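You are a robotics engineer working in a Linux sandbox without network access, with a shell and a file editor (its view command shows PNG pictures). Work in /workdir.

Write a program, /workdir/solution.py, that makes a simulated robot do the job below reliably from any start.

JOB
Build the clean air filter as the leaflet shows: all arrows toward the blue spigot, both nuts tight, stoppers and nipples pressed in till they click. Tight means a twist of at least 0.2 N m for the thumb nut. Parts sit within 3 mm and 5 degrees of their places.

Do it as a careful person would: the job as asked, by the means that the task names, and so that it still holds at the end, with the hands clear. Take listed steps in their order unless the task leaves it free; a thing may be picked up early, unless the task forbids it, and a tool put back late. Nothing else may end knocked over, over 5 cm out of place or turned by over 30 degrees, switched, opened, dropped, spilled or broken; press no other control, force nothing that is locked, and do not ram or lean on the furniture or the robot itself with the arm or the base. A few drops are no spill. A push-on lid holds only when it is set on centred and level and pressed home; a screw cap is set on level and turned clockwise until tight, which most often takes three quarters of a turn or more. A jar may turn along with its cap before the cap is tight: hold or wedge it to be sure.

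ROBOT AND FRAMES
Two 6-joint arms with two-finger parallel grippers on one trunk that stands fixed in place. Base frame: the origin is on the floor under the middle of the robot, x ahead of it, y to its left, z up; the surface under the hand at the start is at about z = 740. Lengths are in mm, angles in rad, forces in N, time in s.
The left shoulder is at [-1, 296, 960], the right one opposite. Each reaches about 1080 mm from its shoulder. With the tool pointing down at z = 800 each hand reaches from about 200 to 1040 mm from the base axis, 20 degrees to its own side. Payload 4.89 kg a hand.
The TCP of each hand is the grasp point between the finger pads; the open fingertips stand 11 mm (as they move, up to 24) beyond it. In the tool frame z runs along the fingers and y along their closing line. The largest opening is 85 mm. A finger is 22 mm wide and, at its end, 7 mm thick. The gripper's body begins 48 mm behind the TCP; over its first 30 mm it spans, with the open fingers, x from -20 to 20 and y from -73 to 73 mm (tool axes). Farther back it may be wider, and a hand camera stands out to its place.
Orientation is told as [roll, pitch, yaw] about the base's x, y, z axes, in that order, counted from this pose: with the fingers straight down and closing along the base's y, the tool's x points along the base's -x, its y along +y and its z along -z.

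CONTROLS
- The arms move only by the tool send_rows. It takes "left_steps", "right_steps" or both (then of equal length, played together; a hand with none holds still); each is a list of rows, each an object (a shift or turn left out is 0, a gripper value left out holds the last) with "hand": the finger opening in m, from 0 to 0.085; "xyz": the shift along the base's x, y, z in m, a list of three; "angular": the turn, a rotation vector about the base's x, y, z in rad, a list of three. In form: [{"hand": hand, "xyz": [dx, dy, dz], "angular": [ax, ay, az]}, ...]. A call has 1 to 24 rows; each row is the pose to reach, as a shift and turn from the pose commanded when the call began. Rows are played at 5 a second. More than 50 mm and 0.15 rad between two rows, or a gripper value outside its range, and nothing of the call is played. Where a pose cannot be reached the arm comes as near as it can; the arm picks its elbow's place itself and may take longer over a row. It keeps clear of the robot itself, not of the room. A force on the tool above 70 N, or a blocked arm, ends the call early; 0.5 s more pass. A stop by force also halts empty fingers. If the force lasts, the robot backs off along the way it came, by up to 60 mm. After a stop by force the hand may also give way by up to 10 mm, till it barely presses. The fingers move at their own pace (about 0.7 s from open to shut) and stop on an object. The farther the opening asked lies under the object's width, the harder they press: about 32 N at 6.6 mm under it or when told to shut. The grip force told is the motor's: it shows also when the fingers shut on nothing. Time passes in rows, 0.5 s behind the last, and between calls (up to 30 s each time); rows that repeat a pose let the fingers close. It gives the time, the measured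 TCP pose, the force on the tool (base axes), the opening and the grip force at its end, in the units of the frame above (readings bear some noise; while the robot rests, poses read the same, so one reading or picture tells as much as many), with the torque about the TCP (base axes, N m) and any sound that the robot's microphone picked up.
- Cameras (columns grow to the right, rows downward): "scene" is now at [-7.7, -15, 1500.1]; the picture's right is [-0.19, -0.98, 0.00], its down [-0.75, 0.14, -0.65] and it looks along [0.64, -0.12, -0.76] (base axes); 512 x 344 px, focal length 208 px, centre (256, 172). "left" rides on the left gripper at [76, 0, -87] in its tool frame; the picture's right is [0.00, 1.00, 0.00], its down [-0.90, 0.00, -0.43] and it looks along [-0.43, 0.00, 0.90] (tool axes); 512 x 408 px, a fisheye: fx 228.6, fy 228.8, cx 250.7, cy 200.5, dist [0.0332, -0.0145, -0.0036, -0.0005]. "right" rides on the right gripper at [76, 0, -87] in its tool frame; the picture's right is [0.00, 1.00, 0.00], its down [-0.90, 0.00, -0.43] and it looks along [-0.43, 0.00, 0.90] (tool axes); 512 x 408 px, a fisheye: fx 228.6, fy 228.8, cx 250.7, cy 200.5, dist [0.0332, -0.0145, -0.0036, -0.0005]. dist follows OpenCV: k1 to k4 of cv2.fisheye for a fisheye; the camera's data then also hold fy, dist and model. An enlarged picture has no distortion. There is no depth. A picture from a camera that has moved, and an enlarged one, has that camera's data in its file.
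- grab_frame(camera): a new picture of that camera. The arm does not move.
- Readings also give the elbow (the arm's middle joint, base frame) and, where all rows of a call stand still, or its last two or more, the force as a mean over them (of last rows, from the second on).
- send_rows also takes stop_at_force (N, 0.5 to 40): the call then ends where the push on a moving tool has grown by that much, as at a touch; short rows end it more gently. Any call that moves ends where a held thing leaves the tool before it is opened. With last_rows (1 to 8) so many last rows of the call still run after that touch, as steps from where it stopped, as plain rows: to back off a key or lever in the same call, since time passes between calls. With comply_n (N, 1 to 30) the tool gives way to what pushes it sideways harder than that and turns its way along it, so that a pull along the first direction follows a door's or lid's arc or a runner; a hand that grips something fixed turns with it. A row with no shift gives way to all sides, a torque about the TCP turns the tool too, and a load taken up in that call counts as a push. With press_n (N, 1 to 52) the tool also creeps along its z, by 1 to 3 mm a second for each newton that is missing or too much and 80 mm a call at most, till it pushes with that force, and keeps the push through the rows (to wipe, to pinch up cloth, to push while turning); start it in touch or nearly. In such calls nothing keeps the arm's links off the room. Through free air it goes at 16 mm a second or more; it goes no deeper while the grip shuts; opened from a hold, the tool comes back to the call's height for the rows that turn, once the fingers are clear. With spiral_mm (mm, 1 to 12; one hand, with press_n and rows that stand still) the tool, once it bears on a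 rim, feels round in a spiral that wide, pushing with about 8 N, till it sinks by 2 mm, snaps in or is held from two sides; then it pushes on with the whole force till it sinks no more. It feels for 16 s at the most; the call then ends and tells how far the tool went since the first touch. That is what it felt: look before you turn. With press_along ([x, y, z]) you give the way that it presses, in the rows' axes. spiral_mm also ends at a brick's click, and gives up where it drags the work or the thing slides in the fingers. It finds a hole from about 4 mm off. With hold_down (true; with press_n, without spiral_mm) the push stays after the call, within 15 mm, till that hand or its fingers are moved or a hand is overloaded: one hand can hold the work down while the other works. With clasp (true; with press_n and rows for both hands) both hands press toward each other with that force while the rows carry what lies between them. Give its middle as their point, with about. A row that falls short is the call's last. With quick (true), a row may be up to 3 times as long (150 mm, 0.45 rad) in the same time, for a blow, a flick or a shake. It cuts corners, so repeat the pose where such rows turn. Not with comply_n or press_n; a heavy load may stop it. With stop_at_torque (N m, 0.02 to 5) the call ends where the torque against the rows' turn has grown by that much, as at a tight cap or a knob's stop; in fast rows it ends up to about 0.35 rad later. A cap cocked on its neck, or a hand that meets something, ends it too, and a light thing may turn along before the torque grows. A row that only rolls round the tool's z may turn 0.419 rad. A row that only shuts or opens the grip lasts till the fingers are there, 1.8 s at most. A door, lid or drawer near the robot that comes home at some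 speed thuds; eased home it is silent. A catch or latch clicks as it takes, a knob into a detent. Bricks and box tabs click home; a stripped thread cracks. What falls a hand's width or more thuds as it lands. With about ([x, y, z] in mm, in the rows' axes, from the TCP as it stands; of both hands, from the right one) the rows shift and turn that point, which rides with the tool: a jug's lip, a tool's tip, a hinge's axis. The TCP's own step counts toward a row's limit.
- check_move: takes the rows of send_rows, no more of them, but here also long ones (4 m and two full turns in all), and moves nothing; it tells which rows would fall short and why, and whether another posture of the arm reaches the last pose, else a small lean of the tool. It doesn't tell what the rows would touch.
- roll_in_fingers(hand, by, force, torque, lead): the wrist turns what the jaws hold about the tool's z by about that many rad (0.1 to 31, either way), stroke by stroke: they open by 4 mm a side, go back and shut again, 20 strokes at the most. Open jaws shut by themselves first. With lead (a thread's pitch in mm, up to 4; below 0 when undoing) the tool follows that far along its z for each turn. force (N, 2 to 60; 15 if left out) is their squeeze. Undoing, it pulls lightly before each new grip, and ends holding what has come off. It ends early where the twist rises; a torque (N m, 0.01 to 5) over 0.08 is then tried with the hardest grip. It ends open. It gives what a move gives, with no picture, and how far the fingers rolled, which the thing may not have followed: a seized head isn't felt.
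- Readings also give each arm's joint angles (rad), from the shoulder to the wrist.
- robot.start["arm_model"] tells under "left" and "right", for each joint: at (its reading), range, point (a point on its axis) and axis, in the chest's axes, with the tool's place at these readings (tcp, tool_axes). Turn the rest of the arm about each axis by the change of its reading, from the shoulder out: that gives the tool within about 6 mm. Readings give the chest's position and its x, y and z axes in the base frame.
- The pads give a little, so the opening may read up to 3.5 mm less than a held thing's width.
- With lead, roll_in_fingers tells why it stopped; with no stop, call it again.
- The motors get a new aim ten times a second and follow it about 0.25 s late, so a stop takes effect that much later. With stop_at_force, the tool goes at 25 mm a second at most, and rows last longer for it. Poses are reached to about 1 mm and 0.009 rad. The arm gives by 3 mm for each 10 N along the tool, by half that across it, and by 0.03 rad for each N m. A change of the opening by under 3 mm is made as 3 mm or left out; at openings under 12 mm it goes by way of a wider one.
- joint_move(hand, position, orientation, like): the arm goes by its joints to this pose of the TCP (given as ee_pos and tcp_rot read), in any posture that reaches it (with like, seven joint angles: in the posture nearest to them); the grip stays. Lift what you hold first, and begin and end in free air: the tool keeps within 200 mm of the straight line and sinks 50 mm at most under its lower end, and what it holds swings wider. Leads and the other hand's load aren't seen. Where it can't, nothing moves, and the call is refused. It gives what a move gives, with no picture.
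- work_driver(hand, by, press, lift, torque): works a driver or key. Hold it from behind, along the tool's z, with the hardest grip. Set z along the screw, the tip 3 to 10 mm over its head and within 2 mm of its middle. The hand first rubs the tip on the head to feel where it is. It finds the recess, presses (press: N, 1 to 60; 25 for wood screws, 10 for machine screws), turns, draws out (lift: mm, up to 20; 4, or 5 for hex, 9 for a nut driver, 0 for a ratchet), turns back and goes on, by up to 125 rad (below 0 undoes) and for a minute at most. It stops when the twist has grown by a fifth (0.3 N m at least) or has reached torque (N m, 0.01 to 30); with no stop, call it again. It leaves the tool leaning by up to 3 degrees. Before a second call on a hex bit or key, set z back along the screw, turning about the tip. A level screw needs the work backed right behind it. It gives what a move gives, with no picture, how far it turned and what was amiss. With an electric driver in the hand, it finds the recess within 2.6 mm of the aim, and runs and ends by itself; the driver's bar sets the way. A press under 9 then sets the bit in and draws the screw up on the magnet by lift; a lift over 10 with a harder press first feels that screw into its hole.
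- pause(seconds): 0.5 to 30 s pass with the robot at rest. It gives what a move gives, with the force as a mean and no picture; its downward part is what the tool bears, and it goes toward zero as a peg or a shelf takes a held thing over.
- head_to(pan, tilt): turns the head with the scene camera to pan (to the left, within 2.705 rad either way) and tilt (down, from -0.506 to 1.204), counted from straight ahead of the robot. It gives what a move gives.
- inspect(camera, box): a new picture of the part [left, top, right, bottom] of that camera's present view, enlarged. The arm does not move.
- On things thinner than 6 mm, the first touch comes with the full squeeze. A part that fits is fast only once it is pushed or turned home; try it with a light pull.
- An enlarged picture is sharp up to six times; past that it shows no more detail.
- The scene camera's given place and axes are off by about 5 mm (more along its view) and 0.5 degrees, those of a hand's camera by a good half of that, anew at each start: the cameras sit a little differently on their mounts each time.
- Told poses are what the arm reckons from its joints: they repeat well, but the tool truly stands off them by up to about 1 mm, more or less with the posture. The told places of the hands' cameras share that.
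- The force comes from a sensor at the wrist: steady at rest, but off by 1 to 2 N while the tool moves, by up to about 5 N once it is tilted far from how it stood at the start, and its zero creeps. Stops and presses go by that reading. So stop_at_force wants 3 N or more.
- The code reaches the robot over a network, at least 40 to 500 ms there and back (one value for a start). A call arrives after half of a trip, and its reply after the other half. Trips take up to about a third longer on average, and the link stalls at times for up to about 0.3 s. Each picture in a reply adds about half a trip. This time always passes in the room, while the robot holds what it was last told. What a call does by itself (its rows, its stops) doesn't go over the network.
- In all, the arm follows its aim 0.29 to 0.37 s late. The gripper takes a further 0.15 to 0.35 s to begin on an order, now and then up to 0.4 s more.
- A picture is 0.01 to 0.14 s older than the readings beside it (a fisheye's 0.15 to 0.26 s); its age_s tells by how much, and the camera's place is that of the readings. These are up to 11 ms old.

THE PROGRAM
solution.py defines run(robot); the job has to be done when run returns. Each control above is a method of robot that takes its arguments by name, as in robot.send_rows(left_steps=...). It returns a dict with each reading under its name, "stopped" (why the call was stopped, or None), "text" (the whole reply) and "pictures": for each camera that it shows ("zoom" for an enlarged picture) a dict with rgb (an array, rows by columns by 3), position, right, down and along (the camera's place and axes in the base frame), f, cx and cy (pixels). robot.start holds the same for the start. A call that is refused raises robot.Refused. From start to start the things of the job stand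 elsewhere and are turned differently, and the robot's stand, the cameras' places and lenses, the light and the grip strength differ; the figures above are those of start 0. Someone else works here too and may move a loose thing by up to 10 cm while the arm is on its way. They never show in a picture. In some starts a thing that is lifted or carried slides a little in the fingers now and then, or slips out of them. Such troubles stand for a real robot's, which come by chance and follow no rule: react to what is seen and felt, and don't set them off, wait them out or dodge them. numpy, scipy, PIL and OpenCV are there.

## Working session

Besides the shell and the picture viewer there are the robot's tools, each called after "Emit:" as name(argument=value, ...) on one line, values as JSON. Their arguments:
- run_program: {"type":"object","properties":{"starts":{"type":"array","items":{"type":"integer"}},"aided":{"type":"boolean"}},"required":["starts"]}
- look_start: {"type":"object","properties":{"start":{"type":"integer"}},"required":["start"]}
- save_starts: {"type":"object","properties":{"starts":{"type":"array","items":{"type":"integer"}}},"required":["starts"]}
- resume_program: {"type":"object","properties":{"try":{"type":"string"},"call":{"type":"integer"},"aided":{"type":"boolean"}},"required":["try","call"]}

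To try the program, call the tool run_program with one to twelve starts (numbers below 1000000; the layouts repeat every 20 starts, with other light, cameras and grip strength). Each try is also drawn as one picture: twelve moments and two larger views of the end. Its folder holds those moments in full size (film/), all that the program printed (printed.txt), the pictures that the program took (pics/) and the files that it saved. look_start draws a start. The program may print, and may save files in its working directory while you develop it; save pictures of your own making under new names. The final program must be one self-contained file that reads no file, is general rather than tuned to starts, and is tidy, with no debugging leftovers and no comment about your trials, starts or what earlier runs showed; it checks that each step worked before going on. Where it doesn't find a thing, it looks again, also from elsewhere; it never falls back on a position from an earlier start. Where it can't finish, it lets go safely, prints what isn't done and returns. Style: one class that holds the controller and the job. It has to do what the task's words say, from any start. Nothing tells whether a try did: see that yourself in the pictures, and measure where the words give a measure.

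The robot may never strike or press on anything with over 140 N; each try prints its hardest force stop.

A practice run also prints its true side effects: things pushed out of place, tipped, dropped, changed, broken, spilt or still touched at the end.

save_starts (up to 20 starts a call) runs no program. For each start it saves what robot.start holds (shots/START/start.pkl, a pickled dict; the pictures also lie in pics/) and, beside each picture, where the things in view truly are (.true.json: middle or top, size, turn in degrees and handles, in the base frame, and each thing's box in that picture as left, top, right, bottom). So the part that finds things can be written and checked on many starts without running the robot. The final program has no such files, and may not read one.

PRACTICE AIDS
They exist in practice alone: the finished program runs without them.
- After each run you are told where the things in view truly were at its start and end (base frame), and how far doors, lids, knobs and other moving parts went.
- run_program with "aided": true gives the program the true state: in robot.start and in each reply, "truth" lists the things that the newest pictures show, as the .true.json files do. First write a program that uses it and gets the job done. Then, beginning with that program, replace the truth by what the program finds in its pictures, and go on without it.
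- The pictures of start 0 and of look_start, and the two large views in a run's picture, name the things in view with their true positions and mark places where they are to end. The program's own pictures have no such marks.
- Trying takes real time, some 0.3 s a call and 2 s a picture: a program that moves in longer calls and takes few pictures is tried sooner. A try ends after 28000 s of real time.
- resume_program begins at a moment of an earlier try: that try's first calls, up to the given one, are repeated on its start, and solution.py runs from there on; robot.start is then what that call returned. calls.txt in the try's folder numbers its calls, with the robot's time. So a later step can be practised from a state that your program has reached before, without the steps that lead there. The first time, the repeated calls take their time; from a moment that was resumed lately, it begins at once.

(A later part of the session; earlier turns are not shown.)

```bash
cd /workdir && ls -la . src v/src_v2 && wc -l src/*.py && cat build.sh
```

```text
.:
total 212
drwxr-xr-x  8 agent agent  4096 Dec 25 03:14 .
drwxr-xr-x 22 root  root   4096 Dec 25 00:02 ..
-rw-r--r--  1 agent agent  4343 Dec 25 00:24 base.py
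-rwxr-xr-x  1 agent agent   286 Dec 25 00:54 build.sh
-rw-r--r--  1 agent agent  3447 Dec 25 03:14 dbg.py
-rw-r--r--  1 agent agent  3290 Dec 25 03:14 dev.py
-rw-r--r--  1 agent agent  2155 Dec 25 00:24 exp.py
-rw-r--r--  1 agent agent   830 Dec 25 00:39 g.py
-rw-r--r--  1 agent agent  2100 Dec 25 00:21 kin.py
-rw-r--r--  1 agent agent   461 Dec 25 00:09 lay.py
-rw-r--r--  1 agent agent  2193 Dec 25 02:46 main.py
-rw-r--r--  1 agent agent  2193 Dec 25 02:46 main_drop.py
-rw-r--r--  1 agent agent   199 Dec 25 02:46 main_plain.py
-rw-r--r--  1 agent agent  2308 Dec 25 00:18 meas.py
-rw-r--r--  1 agent agent  1075 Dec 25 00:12 mos.py
drwxr-xr-x  2 agent agent  4096 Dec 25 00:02 pics
-rw-r--r--  1 agent agent   630 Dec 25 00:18 room.py
-rw-r--r--  1 agent agent  1790 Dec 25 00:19 room2.py
drwxr-xr-x 29 agent agent  4096 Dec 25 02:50 runs
-rw-r--r--  1 agent agent   307 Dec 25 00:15 sheet.py
drwxr-xr-x 22 agent agent  4096 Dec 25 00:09 shots
-rw-r--r--  1 agent agent 72000 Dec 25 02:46 solution.py
drwxr-xr-x  2 agent agent  4096 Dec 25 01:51 src
drwxr-xr-x  3 agent agent  4096 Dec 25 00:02 start0
-rw-r--r--  1 agent agent   889 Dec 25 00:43 t1.py
-rw-r--r--  1 agent agent   852 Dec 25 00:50 t2.py
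-rw-r--r--  1 agent agent  1256 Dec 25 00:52 t3.py
-rw-r--r--  1 agent agent  1093 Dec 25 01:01 t4.py
-rw-r--r--  1 agent agent  2640 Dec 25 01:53 t5.py
-rw-r--r--  1 agent agent   652 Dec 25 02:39 t6.py
-rw-r--r--  1 agent agent  3185 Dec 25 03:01 t7.py
-rw-r--r--  1 agent agent  1439 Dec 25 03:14 t8.py
-rw-r--r--  1 agent agent  1426 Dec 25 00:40 tv.py
drwxr-xr-x  4 agent agent  4096 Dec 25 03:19 v

src:
total 96
drwxr-xr-x 2 agent agent  4096 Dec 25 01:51 .
drwxr-xr-x 8 agent agent  4096 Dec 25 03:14 ..
-rw-r--r-- 1 agent agent  3843 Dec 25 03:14 10_geom.py
-rw-r--r-- 1 agent agent  8689 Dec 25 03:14 20_models.py
-rw-r--r-- 1 agent agent  7692 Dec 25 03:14 25_arm.py
-rw-r--r-- 1 agent agent 10338 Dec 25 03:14 30_vision.py
-rw-r--r-- 1 agent agent 13211 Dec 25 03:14 40_find.py
-rw-r--r-- 1 agent agent  7085 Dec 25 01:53 45_grasps.py
-rw-r--r-- 1 agent agent  8367 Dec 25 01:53 50_control.py
-rw-r--r-- 1 agent agent 15892 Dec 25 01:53 60_job.py

v/src_v2:
total 84
drwxr-xr-x 2 agent agent  4096 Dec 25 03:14 .
drwxr-xr-x 4 agent agent  4096 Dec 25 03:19 ..
-rw-r--r-- 1 agent agent  3415 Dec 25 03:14 10_geom.py
-rw-r--r-- 1 agent agent  8093 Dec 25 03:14 20_models.py
-rw-r--r-- 1 agent agent  6899 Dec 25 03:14 25_arm.py
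-rw-r--r-- 1 agent agent 10270 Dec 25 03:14 30_vision.py
-rw-r--r-- 1 agent agent  6434 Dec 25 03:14 40_find.py
-rw-r--r-- 1 agent agent  7085 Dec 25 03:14 45_grasps.py
-rw-r--r-- 1 agent agent  8367 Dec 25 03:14 50_control.py
-rw-r--r-- 1 agent agent 15892 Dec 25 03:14 60_job.py
  122 src/10_geom.py
  167 src/20_models.py
  145 src/25_arm.py
  198 src/30_vision.py
  252 src/40_find.py
  138 src/45_grasps.py
  161 src/50_control.py
  313 src/60_job.py
 1496 total
#!/bin/sh
# no argument: development build with logging; "final": the plain program
cd /workdir
if [ "$1" = final ]; then cat src/*.py > solution.py; else cat src/[1-8]*.py dbg.py main.py > solution.py; fi
python -c "import ast;ast.parse(open('solution.py').read())"; wc -l solution.py
```

```bash
cd /workdir && cat src/10_geom.py src/20_models.py
```

```text
"""Builds the clean air filter: eight cartridges, the cover, two nuts, three stoppers and two nipples.

Parts are found by fitting their edges to the hand cameras' pictures. Every grasp and every move is
first tried on a model of the arms and the room. Lengths are in mm; poses are 4 x 4 matrices.
"""
from functools import lru_cache
from itertools import product
from types import SimpleNamespace as Thing

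import cv2
import numpy as np
from scipy import fft
from scipy.optimize import linear_sum_assignment
from scipy.spatial.transform import Rotation

X, Y, Z = np.eye(3)
TABLE_Z = 740.0
CRUISE_Z = 862.0
TOOL_DOWN = np.diag([-1.0, 1.0, -1.0, 1.0])


# ---------------------------------------------------------------- poses

def shift(x=0.0, y=0.0, z=0.0):
    pose = np.eye(4)
    pose[:3, 3] = x, y, z
    return pose


def twist(rotvec):
    pose = np.eye(4)
    pose[:3, :3] = cv2.Rodrigues(np.asarray(rotvec, float))[0]
    return pose


def turn(axis, degrees):
    return twist(axis * np.radians(degrees))


def swing(a, b):
    """The shortest turn, as a rotation vector, that takes the direction a to the direction b."""
    axis = np.cross(a, b)
    return unit(axis) * np.arctan2(np.linalg.norm(axis), a @ b)


def inv(pose):
    return np.linalg.inv(pose)


def apply(pose, points):
    return np.asarray(points, float) @ pose[:3, :3].T + pose[:3, 3]


def unit(v):
    return v / np.maximum(np.linalg.norm(v, axis=-1, keepdims=True), 1e-9)


def rotvec_between(a, b):
    return Rotation.from_matrix(b[:3, :3] @ a[:3, :3].T).as_rotvec()


def degrees_between(a, b):
    return np.degrees(np.linalg.norm(rotvec_between(a, b)))


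def distance(a, b):
    return np.linalg.norm(a[:3, 3] - b[:3, 3])


def nudged(pose, step, axes=np.eye(3)):
    """The pose shifted by step[:3] and turned about its origin by step[3:] degrees, along the given axes."""
    moved = pose.copy()
    moved[:3, :3] = cv2.Rodrigues(axes @ np.radians(step[3:]))[0] @ pose[:3, :3]
    moved[:3, 3] += axes @ step[:3]
    return moved


def swung(pose, a, b):
    """The pose turned about its origin, by the shortest turn from the direction a to the direction b."""
    return nudged(pose, np.r_[0, 0, 0, np.degrees(swing(a, b))])


# ---------------------------------------------------------------- boxes: (x0, x1, y0, y1, z0, z1) in a frame

def placed_boxes(pose, boxes):
    """A list of (inverse pose of the box's middle, half sizes)."""
    spans = np.reshape(boxes, (-1, 3, 2))
    back = inv(pose)
    return [(shift(*-span.mean(1)) @ back, np.abs(span[:, 1] - span[:, 0]) / 2) for span in spans]


def swollen(boxes, margin):
    return [(back, half + margin) for back, half in boxes]


def box_distances(points, boxes):
    """The signed distance from each box (rows) to each point (columns)."""
    back, half = (np.array(column) for column in zip(*boxes))
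    out = np.abs(points @ back[:, :3, :3].transpose(0, 2, 1) + back[:, None, :3, 3]) - half[:, None]
    return np.linalg.norm(np.maximum(out, 0), axis=-1) + np.minimum(out.max(-1), 0)


def hidden(points, eye, boxes):
    """Which points lie behind or inside one of the boxes, as seen from the eye."""
    covered = np.zeros(points.shape[:-1], bool)
    for back, half in boxes:
        start = apply(back, eye)
        ray = apply(back, points) - start + 1e-9
        a, b = (-half - start) / ray, (half - start) / ray
        near, far = np.minimum(a, b).max(-1), np.maximum(a, b).min(-1)
        covered |= (near < far) & (near < 1) & (far > 0)
    return covered


def box_points(box, step):
    """A grid of points on the surface of a box."""
    spans = np.reshape(box, (3, 2))
    lines = [np.linspace(a, b, int(np.ceil(abs(b - a) / step)) + 1) for a, b in spans]
    grid = np.array(list(product(*lines)))
    return grid[((grid == spans[:, 0]) | (grid == spans[:, 1])).any(1)]


# ---------------------------------------------------------------- edge models: rows of (point, tangent)

def polyline(corners, z, step, closed=True):
    corners = np.array([(*c, z)[:3] for c in corners], float)
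    rows = []
    for a, b in zip(corners, np.roll(corners, -1, 0) if closed else corners[1:]):
        n = max(1, round(np.linalg.norm(b - a) / step))
        rows += [[*(a + (b - a) * (i + 0.5) / n), *unit(b - a)] for i in range(n)]
    return np.array(rows)


def rectangle(half_x, half_y, z, step, x=0.0):
    return polyline([(x - half_x, -half_y), (x + half_x, -half_y), (x + half_x, half_y), (x - half_x, half_y)], z, step)


def circle(radius, z, step, x=0.0):
    a = np.linspace(0, 2 * np.pi, max(8, round(2 * np.pi * radius / step)), endpoint=False)
    return np.stack([x + radius * np.cos(a), radius * np.sin(a), 0 * a + z, -np.sin(a), np.cos(a), 0 * a], 1)


def cuboid_edges(half, eye, step):
    """The edges of a box about the origin that border a face turned toward the eye."""
    rows = []
    for axis, s, t in product(range(3), (-1, 1), (-1, 1)):
        i, j = (axis + 1) % 3, (axis + 2) % 3
        if s * eye[i] > half[i] or t * eye[j] > half[j]:
            ends = np.zeros((2, 3))
            ends[:, axis], ends[:, i], ends[:, j] = (1 - half[axis], half[axis] - 1), s * half[i], t * half[j]
            rows.append(polyline(ends, 0, step, closed=False))
    return np.vstack(rows)


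def lathe_edges(profile, eye, step):
    """The outline of a solid of revolution about z; the profile lists (z, radius) from the bottom up."""
    zs, rs = np.array(profile, float).T
    rows = [circle(r, z, step) for z, r in profile]
    for (z0, r0), (z1, r1), side in ((a, b, s) for a, b in zip(profile, profile[1:]) for s in (-1, 1)):
        reach = np.hypot(*eye[:2])
        if z1 - z0 > 2 and reach > 2 * r0:
            a = np.arctan2(eye[1], eye[0]) + side * np.arccos(r0 / reach)
            ends = [(r * np.cos(a), r * np.sin(a), z) for z, r in ((z0, r0), (z1, r1))]
            rows.append(polyline(ends, 0, step / 2, closed=False))
    rows = np.vstack(rows)
    sight = unit(eye - rows[:, :3])[:, None]

    def pierced(depths, swell):
        probe = rows[:, None, :3] + sight * depths[:, None]
        return (np.hypot(probe[..., 0], probe[..., 1]) < np.interp(probe[..., 2], zs, rs, -9, -9) + swell).any(1)

    ahead, behind = pierced(np.arange(0.7, 40, 0.7), -0.1), pierced(-np.arange(2.0, 40, 0.7), -0.9)
    return rows[~ahead & ~behind]


SLOTS = [-133.0 + 38 * k for k in range(8)]
STUDS = (-177.0, 177.0)
STOPPER_HOLES = (-114.0, -76.0, 114.0)
NIPPLE_HOLES = {"red": 38.0, "blue": 76.0}
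CARTRIDGE_HALF = np.array([8.0, 27.5, 30.0])
ARROW = [(-6.7, -17.8), (0, -17.8), (0, -23.6), (6.7, -15.2), (0, -6.8), (0, -12.6), (-6.7, -12.6)]
COVER_ARROW = [(-57.6, -2.7), (-43.8, -2.7), (-43.8, -8.7), (-29.5, 0), (-43.8, 8.7), (-43.8, 2.7), (-57.6, 2.7)]
STEM = [(-8, 2.8), (-6.5, 4), (-0.01, 4), (0, 8)]
STOPPER = STEM + [(13, 8), (14, 7)]
NIPPLE = STEM + [(12.8, 8), (14, 6.6), (14.01, 4), (19, 2.8), (19.01, 4), (24, 2.8), (24.01, 4), (29, 2.8)]
NUT = [(0, 8), (4.99, 8), (5, 13.1), (14.3, 13.1), (15, 12.6)]


def cartridge_edges(eye):
    body = cuboid_edges(CARTRIDGE_HALF, eye, 2.0)
    return np.vstack([body, polyline(ARROW, 30, 0.7)]) if eye[2] > 30 else body


def nut_edges(eye):
    face = [circle(4.27, 15, 0.7)] if eye[2] > 7 else [circle(4.27, 0, 0.7), circle(8, 0, 1.0)]
    return np.vstack([lathe_edges(NUT, eye, 1.0), *face])


def stopper_edges(eye):
    outline = lathe_edges(STOPPER, eye, 1.0)
    return np.vstack([outline[outline[:, 2] < 14], circle(7, 14, 1.0)]) if unit(eye)[2] > 0.6 else outline


def cover_edges(eye=None):
    rings = [(u, r) for u in STUDS for r in (5.7, 8.0)]
    rings += [(u, r) for u in (*STOPPER_HOLES, *NIPPLE_HOLES.values()) for r in (5.3, 7.5)]
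    rings += [(u, 12.6) for u in NIPPLE_HOLES.values()]
    gasket = [rectangle(190.5, 33, -6.5, 4), rectangle(185.2, 28.5, -7.8, 4)]
    return np.vstack([*(circle(r, 0, 1.5, u) for u, r in rings), polyline(COVER_ARROW, 0, 1.5), *gasket])


def housing_edges(eye=None):
    rows = [rectangle(192, 34, 0, 3), rectangle(162, 28.7, 0, 3)]
    return np.vstack(rows + [polyline([(u, -30), (u, 30)], 0, 2, closed=False) for u in (-192, -162, 162, 192)])


def block_edges(eye=None):
    return np.vstack([rectangle(100, 20, 0, 4)] + [circle(5, 0, 3, u) for u in (-80, -40, 0, 40, 80)])


# Frames: z is up in the finished filter and x is along the arrow. The origin is the middle of a cartridge,
# the underside of a nut or of a plug's head, the middle of the top face of the housing, cover, block and
# table, and the middle of the leaflet's lower edge (x into its face, z up the sheet).
EDGES = {
    "cartridge": cartridge_edges,
    "nut": nut_edges,
    "stopper": stopper_edges,
    "nipple": lambda eye: lathe_edges(NIPPLE, eye, 1.0),
    "cover": cover_edges,
    "housing": housing_edges,
    "block": block_edges,
    "table": lambda eye: rectangle(350, 500, 0, 10),
    "leaflet": lambda eye: polyline([(0, 210, 0), (0, -210, 0), (0, -210, 297), (0, 210, 297)], 0, 5),
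}
BOXES = {
    "cartridge": [(-8, 8, -27.5, 27.5, -30, 30)],
    "nut": [(-13, 13, -13, 13, 0, 15)],
    "stopper": [(-8, 8, -8, 8, 0, 14), (-4, 4, -4, 4, -8, 0)],
    "nipple": [(-8, 8, -8, 8, 0, 14), (-4, 4, -4, 4, -8, 29)],
    "cover": [(-192, 192, -34, 34, -8, 0), (-18, 18, -7, 7, 0, 22)],
    "housing": [(-192, 192, 24.5, 34, -68, 0), (-192, 192, -34, -24.5, -68, 0), (-192, 192, -45, 45, -68, -60),
                (-192, -162, -34, 34, -68, 0), (162, 192, -34, 34, -68, 0), (-181, -173, -4, 4, 0, 18),
                (173, 181, -4, 4, 0, 18), (-214, -192, -13, 13, -43, -17), (192, 214, -13, 13, -43, -17)],
    "block": [(-100, 100, -20, 20, -16, 0)],
    "leaflet": [(0, 150, -212, 212, -60, 300)],
    "table": [(-350, 350, -500, 500, -200, -2),  # its top, the walls to the right and behind, the cabinet
              (-2000, 900, -900, -510, -740, 1500), (355, 900, -900, 1500, -740, 1500), (-310, 400, 510, 1500, -740, 165)],
}


def boxes_of(things):
    return [box for thing in things for box in placed_boxes(thing.pose, BOXES[thing.kind])]


LARGE = ("housing", "cover", "block", "leaflet")
# How far above its seat a part is let go or begins to be turned, and how much higher it first meets the filter.
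STANDOFF = {"cartridge": 0, "cover": 0, "nut": 7.3, "stopper": 3, "nipple": 3}
ENTRY = {"cartridge": 60, "cover": 17, "nut": 2, "stopper": 5, "nipple": 5}
PLUGS = ("stopper", "nipple")
PROFILES = {"nut": NUT, "stopper": STOPPER, "nipple": NIPPLE}
MIDDLES = {"cartridge": (0, 0, 0), "cover": (0, 0, 0), "nut": (0, 0, 10), "stopper": (0, 0, 7), "nipple": (0, 0, 7)}
OVERTURNED = {"nut": shift(z=15) @ turn(X, 180), "stopper": shift(z=14) @ turn(X, 180), "nipple": shift(z=14) @ turn(X, 180)}
# How a part usually rests on the table, and the rests by way of which it is turned over.
LYING = shift(z=8) @ turn(Y, 90)
RESTS = {"cartridge": shift(z=30), "nut": shift(), "stopper": LYING, "nipple": LYING}
HALFWAY_RESTS = {"cartridge": [shift(z=27.5) @ turn(X, 90), shift(z=27.5) @ turn(X, -90), LYING, LYING @ turn(Z, 180)],
                 "nut": [shift(z=13) @ turn(Y, 90)], "stopper": [], "nipple": []}
RED_AND_BLUE = {"housing": [(-206, 0, -20), (206, 0, -20)], "cover": [(38, 10, 0), (76, 10, 0)]}

# The leaflet's steps: name, kind, seat in the housing's frame, and how the part looks. A look is the log of
# red and of blue over green, relative to the table's, and the log contrast of the arrow or of the whole part.
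STEPS = [
    ("mesh guard", "cartridge", (SLOTS[0], 0, -30), (0.09, -0.08, 0.57)),
    ("coarse cartridge", "cartridge", (SLOTS[1], 0, -30), (-0.23, 0.37, 0.75)),
    ("medium cartridge", "cartridge", (SLOTS[2], 0, -30), (-0.55, -0.6, 0.55)),
    ("fine cartridge", "cartridge", (SLOTS[3], 0, -30), (0.5, 0.0, -0.9)),
    ("carbon cartridge", "cartridge", (SLOTS[4], 0, -30), (0.1, -0.08, 1.25)),
    ("absolute cartridge", "cartridge", (SLOTS[5], 0, -30), (0.12, -0.12, -1.3)),
    ("safety cartridge", "cartridge", (SLOTS[6], 0, -30), (0.4, 0.42, 0.95)),
    ("flow straightener", "cartridge", (SLOTS[7], 0, -30), (0.27, -1.12, -1.15)),
    ("cover", "cover", (0, 0, 9), (0, 0, 0)),
    *(("thumb nut", "nut", (u, 0, 9), (0.3, -0.8, 0.35)) for u in STUDS),
    *(("stopper", "stopper", (u, 0, 9), (0.1, -0.07, -1.0)) for u in STOPPER_HOLES),
    ("red nipple", "nipple", (NIPPLE_HOLES["red"], 0, 9), (1.15, -0.15, -0.85)),
    ("blue nipple", "nipple", (NIPPLE_HOLES["blue"], 0, 9), (-0.43, 0.47, -0.35)),
]
STEPS = [Thing(name=name, kind=kind, seat=shift(*seat), look=np.array(look)) for name, kind, seat, look in STEPS]
```

```bash
cd /workdir && cat src/25_arm.py src/30_vision.py
```

```text
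# ---------------------------------------------------------------- the arms and the hands

SIDE = {"left": 1, "right": -1}
OTHER = {"left": "right", "right": "left"}
SHOULDER = np.array([60.0, 420.0, 960.0])
UPPER_ARM, FOREARM, WRIST_LINK, WRIST_TO_TCP = 425.0, 392.0, 100.0, 242.1
CAMERA = shift(76, 0, -87) @ turn(Y, -25.5) @ turn(Z, 90)
CAMERA_BOX = (60, 97, -14, 14, -114, -82)
PARK = {"left": shift(330, 400, 1250) @ TOOL_DOWN, "right": shift(300, -285, 1300) @ TOOL_DOWN}


def posture(hand, poses):
    """For a stack of tool poses: which are in reach, the roll of the wrist, and balls that enclose the arm."""
    mirror = np.array([1, SIDE[hand], 1])
    x, z = poses[:, :3, 0] * mirror, poses[:, :3, 2] * mirror
    wrist = poses[:, :3, 3] * mirror - SHOULDER - WRIST_TO_TCP * z
    radius = np.maximum(np.hypot(wrist[:, 0], wrist[:, 1]), 135)
    pan = np.arctan2(wrist[:, 1], wrist[:, 0]) + np.arcsin(134 / radius)
    ahead = np.stack([np.cos(pan), np.sin(pan), 0 * pan], 1)
    outward = np.cross(Z, ahead)
    link = unit(np.cross(z, outward))
    fore_end = wrist - WRIST_LINK * link + 127 * outward
    far, high = (fore_end * ahead).sum(1), fore_end[:, 2]
    bend = np.arccos(np.clip((far ** 2 + high ** 2 - UPPER_ARM ** 2 - FOREARM ** 2) / (2 * UPPER_ARM * FOREARM), -1, 1))
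    lift = np.arctan2(far, high) - np.arctan2(FOREARM * np.sin(bend), UPPER_ARM + FOREARM * np.cos(bend))
    pitch = lift + bend - np.arctan2(-link[:, 2], (link * ahead).sum(1))
    roll = np.arctan2(-(x * np.cross(link, z)).sum(1), -(x * link).sum(1)) * SIDE[hand]
    reachable = (bend > 0.22) & (bend < 2.75) & (pitch > -1.0) & (np.abs(roll) < 2.97) & (radius > 220)
    reachable &= np.abs((z * outward).sum(1)) < 0.9
    elbow = UPPER_ARM * (np.sin(lift)[:, None] * ahead + np.cos(lift)[:, None] * Z) - 7 * outward
    balls = [elbow + (fore_end - elbow) * f for f in (0.3, 0.6, 0.8)] + [fore_end + 20 * outward]
    balls += [elbow + 20 * outward, wrist - WRIST_LINK * link - 15 * link, wrist - 15 * z, wrist + 55 * z]
    balls = (np.stack(balls, 1) + SHOULDER) * mirror
    parked = apply(PARK[OTHER[hand]], [(0, 0, -40), (0, 0, -200)])
    reachable &= np.linalg.norm(balls[:, :, None] - parked, axis=-1).min((1, 2)) > 185
    return reachable, roll, balls


def fingertip(opening):
    """How far the fingertips stand beyond the TCP."""
    return np.interp(opening, [27, 55, 85], [24, 20, 11])


def finger_boxes(opening):
    h, tip = opening / 2, fingertip(opening)
    one = [(-11, 11, h, h + 7, tip - 38, tip), (-7.5, 7.5, h + 5, h + 13, tip - 46, tip - 7),
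           (-13.5, 13.5, h + 5, h + 30, tip - 58, tip - 42), (-19.5, 19.5, 8, 48 + h / 2, -58, tip - 60),
           (-19.5, 19.5, 8, 68, -90, -58)]
    return one + [(x0, x1, -y1, -y0, z0, z1) for x0, x1, y0, y1, z0, z1 in one]


PALM_BOXES = [(-30, 30, -42, 42, -105, -50), (-38, 38, -38, 38, -160, -90), (-53, -30, -20, 20, -120, -83)]


@lru_cache(None)
def hand_points(opening):
    """Points on the hand, and the room that each of them needs."""
    boxes = finger_boxes(opening)
    fine = np.vstack([box_points(box, 6.5) for box in boxes[:2] + boxes[5:7]])
    coarse = np.vstack([box_points(box, 22) for box in [*boxes[2:5], *boxes[7:], *PALM_BOXES, CAMERA_BOX]])
    return np.vstack([fine, coarse]), np.repeat([0.0, 3.0], [len(fine), len(coarse)])


def clearances(hand, poses, opening, boxes, load=None):
    """For a stack of tool poses, the gap from the arm, the hand and its load to the boxes; -99 if out of reach."""
    reachable, _, balls = posture(hand, poses)
    points, room = hand_points(round(opening))
    if load is not None:
        points, room = np.vstack([points, load]), np.append(room, np.zeros(len(load)))
    gaps = np.full(len(poses), -99.0)
    for i in np.flatnonzero(reachable):
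        camera = apply(poses[i], [(90, 0, -100)])
        if np.linalg.norm(balls[i, :4] - camera, axis=1).min() > 85:
            near = [box for box, gap in zip(boxes, box_distances(poses[i, None, :3, 3], boxes)[:, 0]) if gap < 230]
            gaps[i] = (box_distances(balls[i], boxes) - 50).min()
            if near:
                gaps[i] = min(gaps[i], (box_distances(apply(poses[i], points), near) - room).min())
    return gaps


def sweep(hand, start, goal, step=45.0):
    """Poses on a straight line, close enough to be rows; the wrist rolls evenly, within its range."""
    roll = posture(hand, np.array([start, goal]))[1]
    lean = swing(start[:3, 2], goal[:3, 2])
    count = int(distance(start, goal) / step) + 1
    while True:
        shares = np.arange(1, count + 1) / count
        poses = np.array([twist(f * lean) @ start for f in shares])
        poses[:, :3, 3] = start[:3, 3] + shares[:, None] * (goal[:3, 3] - start[:3, 3])
        lag = posture(hand, poses)[1] - roll[0] - shares * (roll[1] - roll[0])
        poses = poses @ np.array([twist(Z * a) for a in lag])
        widest = max(degrees_between(a, b) for a, b in zip([start, *poses], poses))
        if widest < 8 or count > 90:
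            return poses
        count = max(count + 1, min(int(count * widest / 7.8), 91))


@lru_cache(None)
def part_points(kind):
    return np.vstack([box_points(box, 30 if kind == "cover" else 14) for box in BOXES[kind]])


def raised(pose, level, opening, load=None):
    """The tool pose, lifted if need be so that no point of the hand or its load is below the level."""
    points = hand_points(round(opening))[0]
    lowest = apply(pose, points if load is None else np.vstack([points, load]))[:, 2].min()
    return shift(z=max(0.0, level - lowest)) @ pose


def upright(pose):
    """The tool pose, swung about the TCP so that the fingers point straight down."""
    return swung(pose, pose[:3, 2], -Z)


def moved_to(pose, point):
    return shift(*(point - pose[:3, 3])) @ pose


def crossing(hand, start, goal, opening, room, load=None, turn_first=False):
    """Poses that lead above everything on the table, from over the start to over the goal; None if there are none."""
    hub = np.array([500, -50 + 190 * SIDE[hand], 1050])
    for level in (CRUISE_Z, CRUISE_Z + 70, CRUISE_Z + 160):
        first, last = (raised(pose, level, opening, load) for pose in (start, goal))
        needed = min(8.0, clearances(hand, np.array([first, last]), opening, room, load).min() - 2)
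        straight = [raised(upright(pose), level, opening, load) for pose in (first, last)]
        drawn_in = [moved_to(pose, hub) for pose in (first, *straight, last)]
        turned = [[moved_to(last, np.r_[first[:2, 3], last[2, 3]])]] * turn_first
        for detour in (*turned, [], straight, drawn_in[3:], drawn_in[:1], drawn_in) if needed > -6 else ():
            stops = [first, *detour, last]
            legs = [sweep(hand, a, b, 45 if load is None else 30) for a, b in zip(stops, stops[1:])]
            if all(clearances(hand, leg, opening, room, load).min() > needed for leg in legs):
                return np.vstack([first[None], *legs])
    return None


def lowered(hand, poses, opening, boxes, load, ends):
    """A crossing that passes only some 35 mm above the boxes, so that a load that slips does not fall far."""
    boxes, sink, free = swollen(boxes, 12), np.zeros(len(poses)), np.arange(len(poses))
    for depth in range(0, 130, 10):
        free = free[clearances(hand, shift(z=-depth - 15) @ poses[free], opening, boxes, load) > 5]
        sink[free] = depth
    sink[[0, -1]] = np.minimum(sink[[0, -1]], poses[[0, -1], 2, 3] - [end[2, 3] for end in ends])
    rows_apart = np.abs(np.subtract.outer(*[np.arange(len(poses))] * 2))
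    sink = (sink + 25 * np.maximum(rows_apart - 1, 0)).min(1)
    return np.array([shift(z=-depth) @ pose for depth, pose in zip(sink, poses)])
# ---------------------------------------------------------------- pictures

def project(pic, points):
    """The pixels at which points of the base frame show in a picture."""
    c = (points - pic.pose[:3, 3]) @ pic.pose[:3, :3]
    if pic.dist is None:
        scale = 1 / np.maximum(c[..., 2], 1.0)
    else:
        r = np.maximum(np.hypot(c[..., 0], c[..., 1]), 1e-9)
        theta = np.minimum(np.arctan2(r, c[..., 2]), 1.4)
        scale = theta * np.polyval([*pic.dist[::-1], 1], theta ** 2) / r
    return c[..., :2] * scale[..., None] * pic.focal + pic.centre


def in_view(pic, points, boxes=()):
    """Which points fall inside the picture and are hidden neither by the hand nor by the boxes."""
    uv, eye = project(pic, points), pic.pose[:3, 3]
    inside = ((uv > 3) & (uv < np.array(pic.rgb.shape[1::-1]) - 4)).all(-1)
    inside &= unit(points - eye) @ pic.pose[:3, 2] > 0.48
    return inside & ~hidden(points, eye, [*pic.hand_boxes, *boxes])


def sample(image, uv):
    flat = uv.reshape(-1, 2).astype(np.float32)
    rows = np.resize(flat, (len(flat) // 1024 + 1, 1024, 2))
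    values = cv2.remap(image, rows, None, cv2.INTER_LINEAR)
    return values.reshape(-1, *image.shape[2:])[:len(flat)].reshape(*uv.shape[:-1], *image.shape[2:])


def colours_at(pic, points):
    return sample(pic.rgb, project(pic, points))


def edge_field(rgb, blur):
    """For each pixel the strength (0 to 1) of a sharp edge, as a vector at twice the angle of its normal."""
    smooth = cv2.GaussianBlur(rgb, (0, 0), blur)
    gx, gy = cv2.Scharr(smooth, -1, 1, 0, scale=1 / 32), cv2.Scharr(smooth, -1, 0, 1, scale=1 / 32)
    doubled = np.stack([(gx * gx - gy * gy).sum(-1), 2 * (gx * gy).sum(-1)], -1)
    power = np.linalg.norm(doubled, axis=-1) + 1e-6
    strength = np.sqrt(power)
    noise = 2.5 * np.median(strength[smooth.sum(-1) > 20]) + 0.2
    window = np.ones((2 * round(1.5 * blur) + 1,) * 2, np.uint8)
    wide = np.ones((2 * round(4 * blur) + 1,) * 2, np.uint8)
    ridge = strength - cv2.morphologyEx(strength, cv2.MORPH_OPEN, wide)
    peak = cv2.GaussianBlur(cv2.dilate(ridge, window), (0, 0), blur)
    return doubled * (ridge / (peak + noise) / power)[..., None]


def edge_response(pic, uv, normals, blur=1.0):
    if blur not in pic.fields:
        pic.fields[blur] = edge_field(pic.rgb, blur)
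    field = sample(pic.fields[blur], uv)
    nx, ny = normals[..., 0], normals[..., 1]
    return field[..., 0] * (nx * nx - ny * ny) + field[..., 1] * 2 * nx * ny


def visible_edges(pic, edges, pose, boxes=()):
    rows = edges(apply(inv(pose), pic.pose[:3, 3]))
    return rows[in_view(pic, apply(pose, rows[:, :3]), boxes)]


def draw_edges(pic, rows, poses):
    """Pixels and normals of model edges, for one pose or a stack of poses."""
    turned = np.swapaxes(poses[..., :3, :3], -1, -2)
    points = rows[:, :3] @ turned + poses[..., None, :3, 3]
    uv = project(pic, points)
    along = unit(project(pic, points + 0.2 * rows[:, 3:] @ turned) - uv)
    return uv, along[..., ::-1] * [1, -1]


def nearest_edges(pic, uv, normals, reach):
    """For each point, the offset along its normal to the most likely edge, and that edge's strength."""
    offsets = np.arange(-np.ceil(2 * reach) - 1, np.ceil(2 * reach) + 1.5)
    response = edge_response(pic, uv[:, None] + offsets[:, None] * normals[:, None], normals[:, None])
    left, mid, right = response[:, :-2], response[:, 1:-1], response[:, 2:]
    peaks = np.where((mid >= left) & (mid > right), np.maximum(mid, 0), 0)
    i, k = np.arange(len(uv)), (peaks * np.exp(-0.5 * (offsets[1:-1] / reach) ** 2)).argmax(1)
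    bend = np.minimum(left[i, k] - 2 * mid[i, k] + right[i, k], -1e-6)
    return offsets[1:-1][k] + np.clip(0.5 * (left[i, k] - right[i, k]) / bend, -1, 1), peaks[i, k]


def adjust(pics, draw, spread, reach):
    """Finds the parameters that lay draw(parameters) on the pictures' edges; spread is their prior deviation.

    Returns them and the share of the drawn edges that the pictures confirm.
    """
    spread = np.asarray(spread, float)
    free, x = np.flatnonzero(spread), np.zeros(len(spread))
    for reach in np.geomspace(max(reach, 1.5), 1.5, 7):
        drawn = draw(x)
        uv, normals = (np.vstack(column) for column in zip(*drawn))
        found = [nearest_edges(pic, *d, reach) for pic, d in zip(pics, drawn)]
        offset, strength = (np.concatenate(column) for column in zip(*found))
        moved = [np.vstack([d[0] for d in draw(x + 0.01 * np.eye(len(x))[i])]) for i in free]
        slope = np.stack([((m - uv) * normals).sum(1) / 0.01 for m in moved], 1)
        step, prior = np.zeros(len(free)), spread[free] ** -2.0
        for _ in range(6):
            weight = 0.3 * strength ** 2 / (1 + ((offset - slope @ step) / reach) ** 2) ** 2
            step = np.linalg.solve(slope.T * weight @ slope + np.diag(prior), slope.T @ (weight * offset) - prior * x[free])
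        x[free] += step
    return x, float(np.mean(np.minimum(strength / 0.4, 1) * np.exp(-0.5 * ((offset - slope @ step) / 1.3) ** 2)))


FLAT = (10, 10, 0, 0, 0, 10)


def fit(pics, edges, pose, spread=FLAT, reach=2.0, axes=np.eye(3), boxes=()):
    """Refines a pose that is right to about reach mm. Returns it and its score from 0 to 1."""
    seen = [(pic, visible_edges(pic, edges, pose, boxes)) for pic in pics]
    seen = [(pic, rows) for pic, rows in seen if len(rows) > 15]
    if not seen:
        return pose, 0.0
    pixels = max(reach * pic.focal[0] / distance(pic.pose, pose) for pic, _ in seen)
    step, score = adjust([pic for pic, _ in seen],
                         lambda x: [draw_edges(pic, rows, nudged(pose, x, axes)) for pic, rows in seen], spread, pixels)
    return nudged(pose, step, axes), score


def best_of(pics, edges, pose, steps, blur, axes=np.eye(3), boxes=()):
    """Of the poses that the steps lead to, the one whose edges the pictures show best, and how well."""
    poses = np.array([nudged(pose, np.array(step, float), axes) for step in steps])
    total, count = np.zeros(len(poses)), 50 * len(pics)
    for pic in pics:
        rows = visible_edges(pic, edges, pose, boxes)
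        if len(rows):
            rows = rows[::len(rows) // 150 + 1]
            total, count = total + edge_response(pic, *draw_edges(pic, rows, poses), blur).sum(1), count + len(rows)
    return poses[total.argmax()], total.max() / count


def track(pics, edges, pose, limits, axes=np.eye(3), boxes=()):
    """Like fit, for a pose that may be off by up to the limits. Where these are wide, a grid is searched first."""
    lines = [np.linspace(-limit, limit, 2 * round(limit / step) + 1) if limit > 4 else [0]
             for limit, step in zip(limits, (1.5, 1.5, 1.5, 4, 4, 4))]
    guess, _ = best_of(pics, edges, pose, list(product(*lines)), 2.0, axes, boxes)
    near, far = (fit(pics, edges, start, np.divide(limits, 3), 1.5, axes, boxes) for start in (pose, guess))
    return far if far[1] > near[1] + 0.05 else near


def plane_grid(middle, radius, z, res):
    steps = np.arange(-radius, radius, res)
    ys, xs = np.meshgrid(steps, steps, indexing="ij")
    return np.stack([middle[0] + xs, middle[1] + ys, 0 * xs + z], -1)


def plane_edges(pics, middle, radius, z, res, boxes=()):
    """The edges that the pictures show on the level plane at z, as complex numbers on a grid."""
    grid = plane_grid(middle, radius, z, res)
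    field, views = np.zeros(grid.shape[:2], np.complex64), np.zeros(grid.shape[:2], np.float32)
    for pic in pics:
        coarse = in_view(pic, grid[2::4, 2::4], boxes).astype(np.uint8)
        seen = cv2.erode(cv2.resize(coarse, grid.shape[:2], interpolation=cv2.INTER_NEAREST), np.ones((3, 3)))
        if seen.sum() > 100:
            pixel = abs(pic.pose[2, 3] - z) / pic.focal[0]
            image = sample(cv2.GaussianBlur(pic.rgb, (0, 0), max(0.4 * res / pixel, 0.3)), project(pic, grid))
            field += edge_field(image, 1.0) @ [1, 1j] * seen
            views += seen
    return Thing(grid=grid, res=res, field=field / np.maximum(views, 1))


def match(plane, rows, yaws, count):
    """Searches a plane for a flat edge pattern. Returns up to count poses with their scores, the best first."""
    side, res = len(plane.grid), plane.res
    size = fft.next_fast_len(side + int(np.abs(rows[:, :2]).max() * 1.2 / res))
    spectrum = fft.fft2(plane.field, (size, size))
    best, best_yaw = np.zeros((side, side), np.float32), np.zeros((side, side))
    for yaw in yaws:
        spin = np.exp(1j * np.radians(yaw))
        where, along = (rows[:, 0] + 1j * rows[:, 1]) * spin / res, (rows[:, 3] + 1j * rows[:, 4]) * spin
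        pattern = np.zeros((size, size), np.complex64)
        np.add.at(pattern, (np.rint(where.imag).astype(int), np.rint(where.real).astype(int)), -along ** 2 / len(rows))
        score = fft.ifft2(spectrum * fft.fft2(pattern).conj()).real[:side, :side]
        best_yaw[score > best] = yaw
        best = np.maximum(best, score)
    peaks = np.argwhere((best == cv2.dilate(best, np.ones((2 * round(5 / res) + 1,) * 2))) & (best > 0.1))
    peaks = sorted(map(tuple, peaks), key=lambda peak: -best[peak])[:count]
    return [(shift(*plane.grid[peak]) @ turn(Z, best_yaw[peak]), best[peak]) for peak in peaks]


def picture_of(shot, mount=np.eye(4), tool=None, opening=85):
    """A camera's picture, with the camera's pose corrected by the error of its mount."""
    pose = shift(*shot["position"])
    pose[:3, :3] = Rotation.from_matrix(np.stack([shot["right"], shot["down"], shot["along"]], 1)).as_matrix()
    hand = [] if tool is None else placed_boxes(tool, finger_boxes(opening) + PALM_BOXES)
    dist = shot.get("dist")
    return Thing(rgb=shot["rgb"].astype(np.float32), pose=pose @ mount, dist=dist, fields={},
                 focal=np.array([shot["f"], shot.get("fy", shot["f"])]),
                 centre=np.array([shot["cx"], shot["cy"]]) - (0.5 if dist is None else 0.7),
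                 hand_boxes=swollen(hand, 0.8))


def locate(pics, edges, middle, radius, z, res, yaws):
    """The pose and the score of the best fit of a level, flat edge model anywhere around the middle."""
    rows = edges(500 * Z)
    guesses = match(plane_edges(pics, middle, radius, z, res), rows[rows[:, 2] == 0], yaws, 4)
    return max((fit(pics, edges, guess, reach=2.5 * res) for guess, _ in guesses), key=lambda f: f[1], default=(None, 0.0))
```

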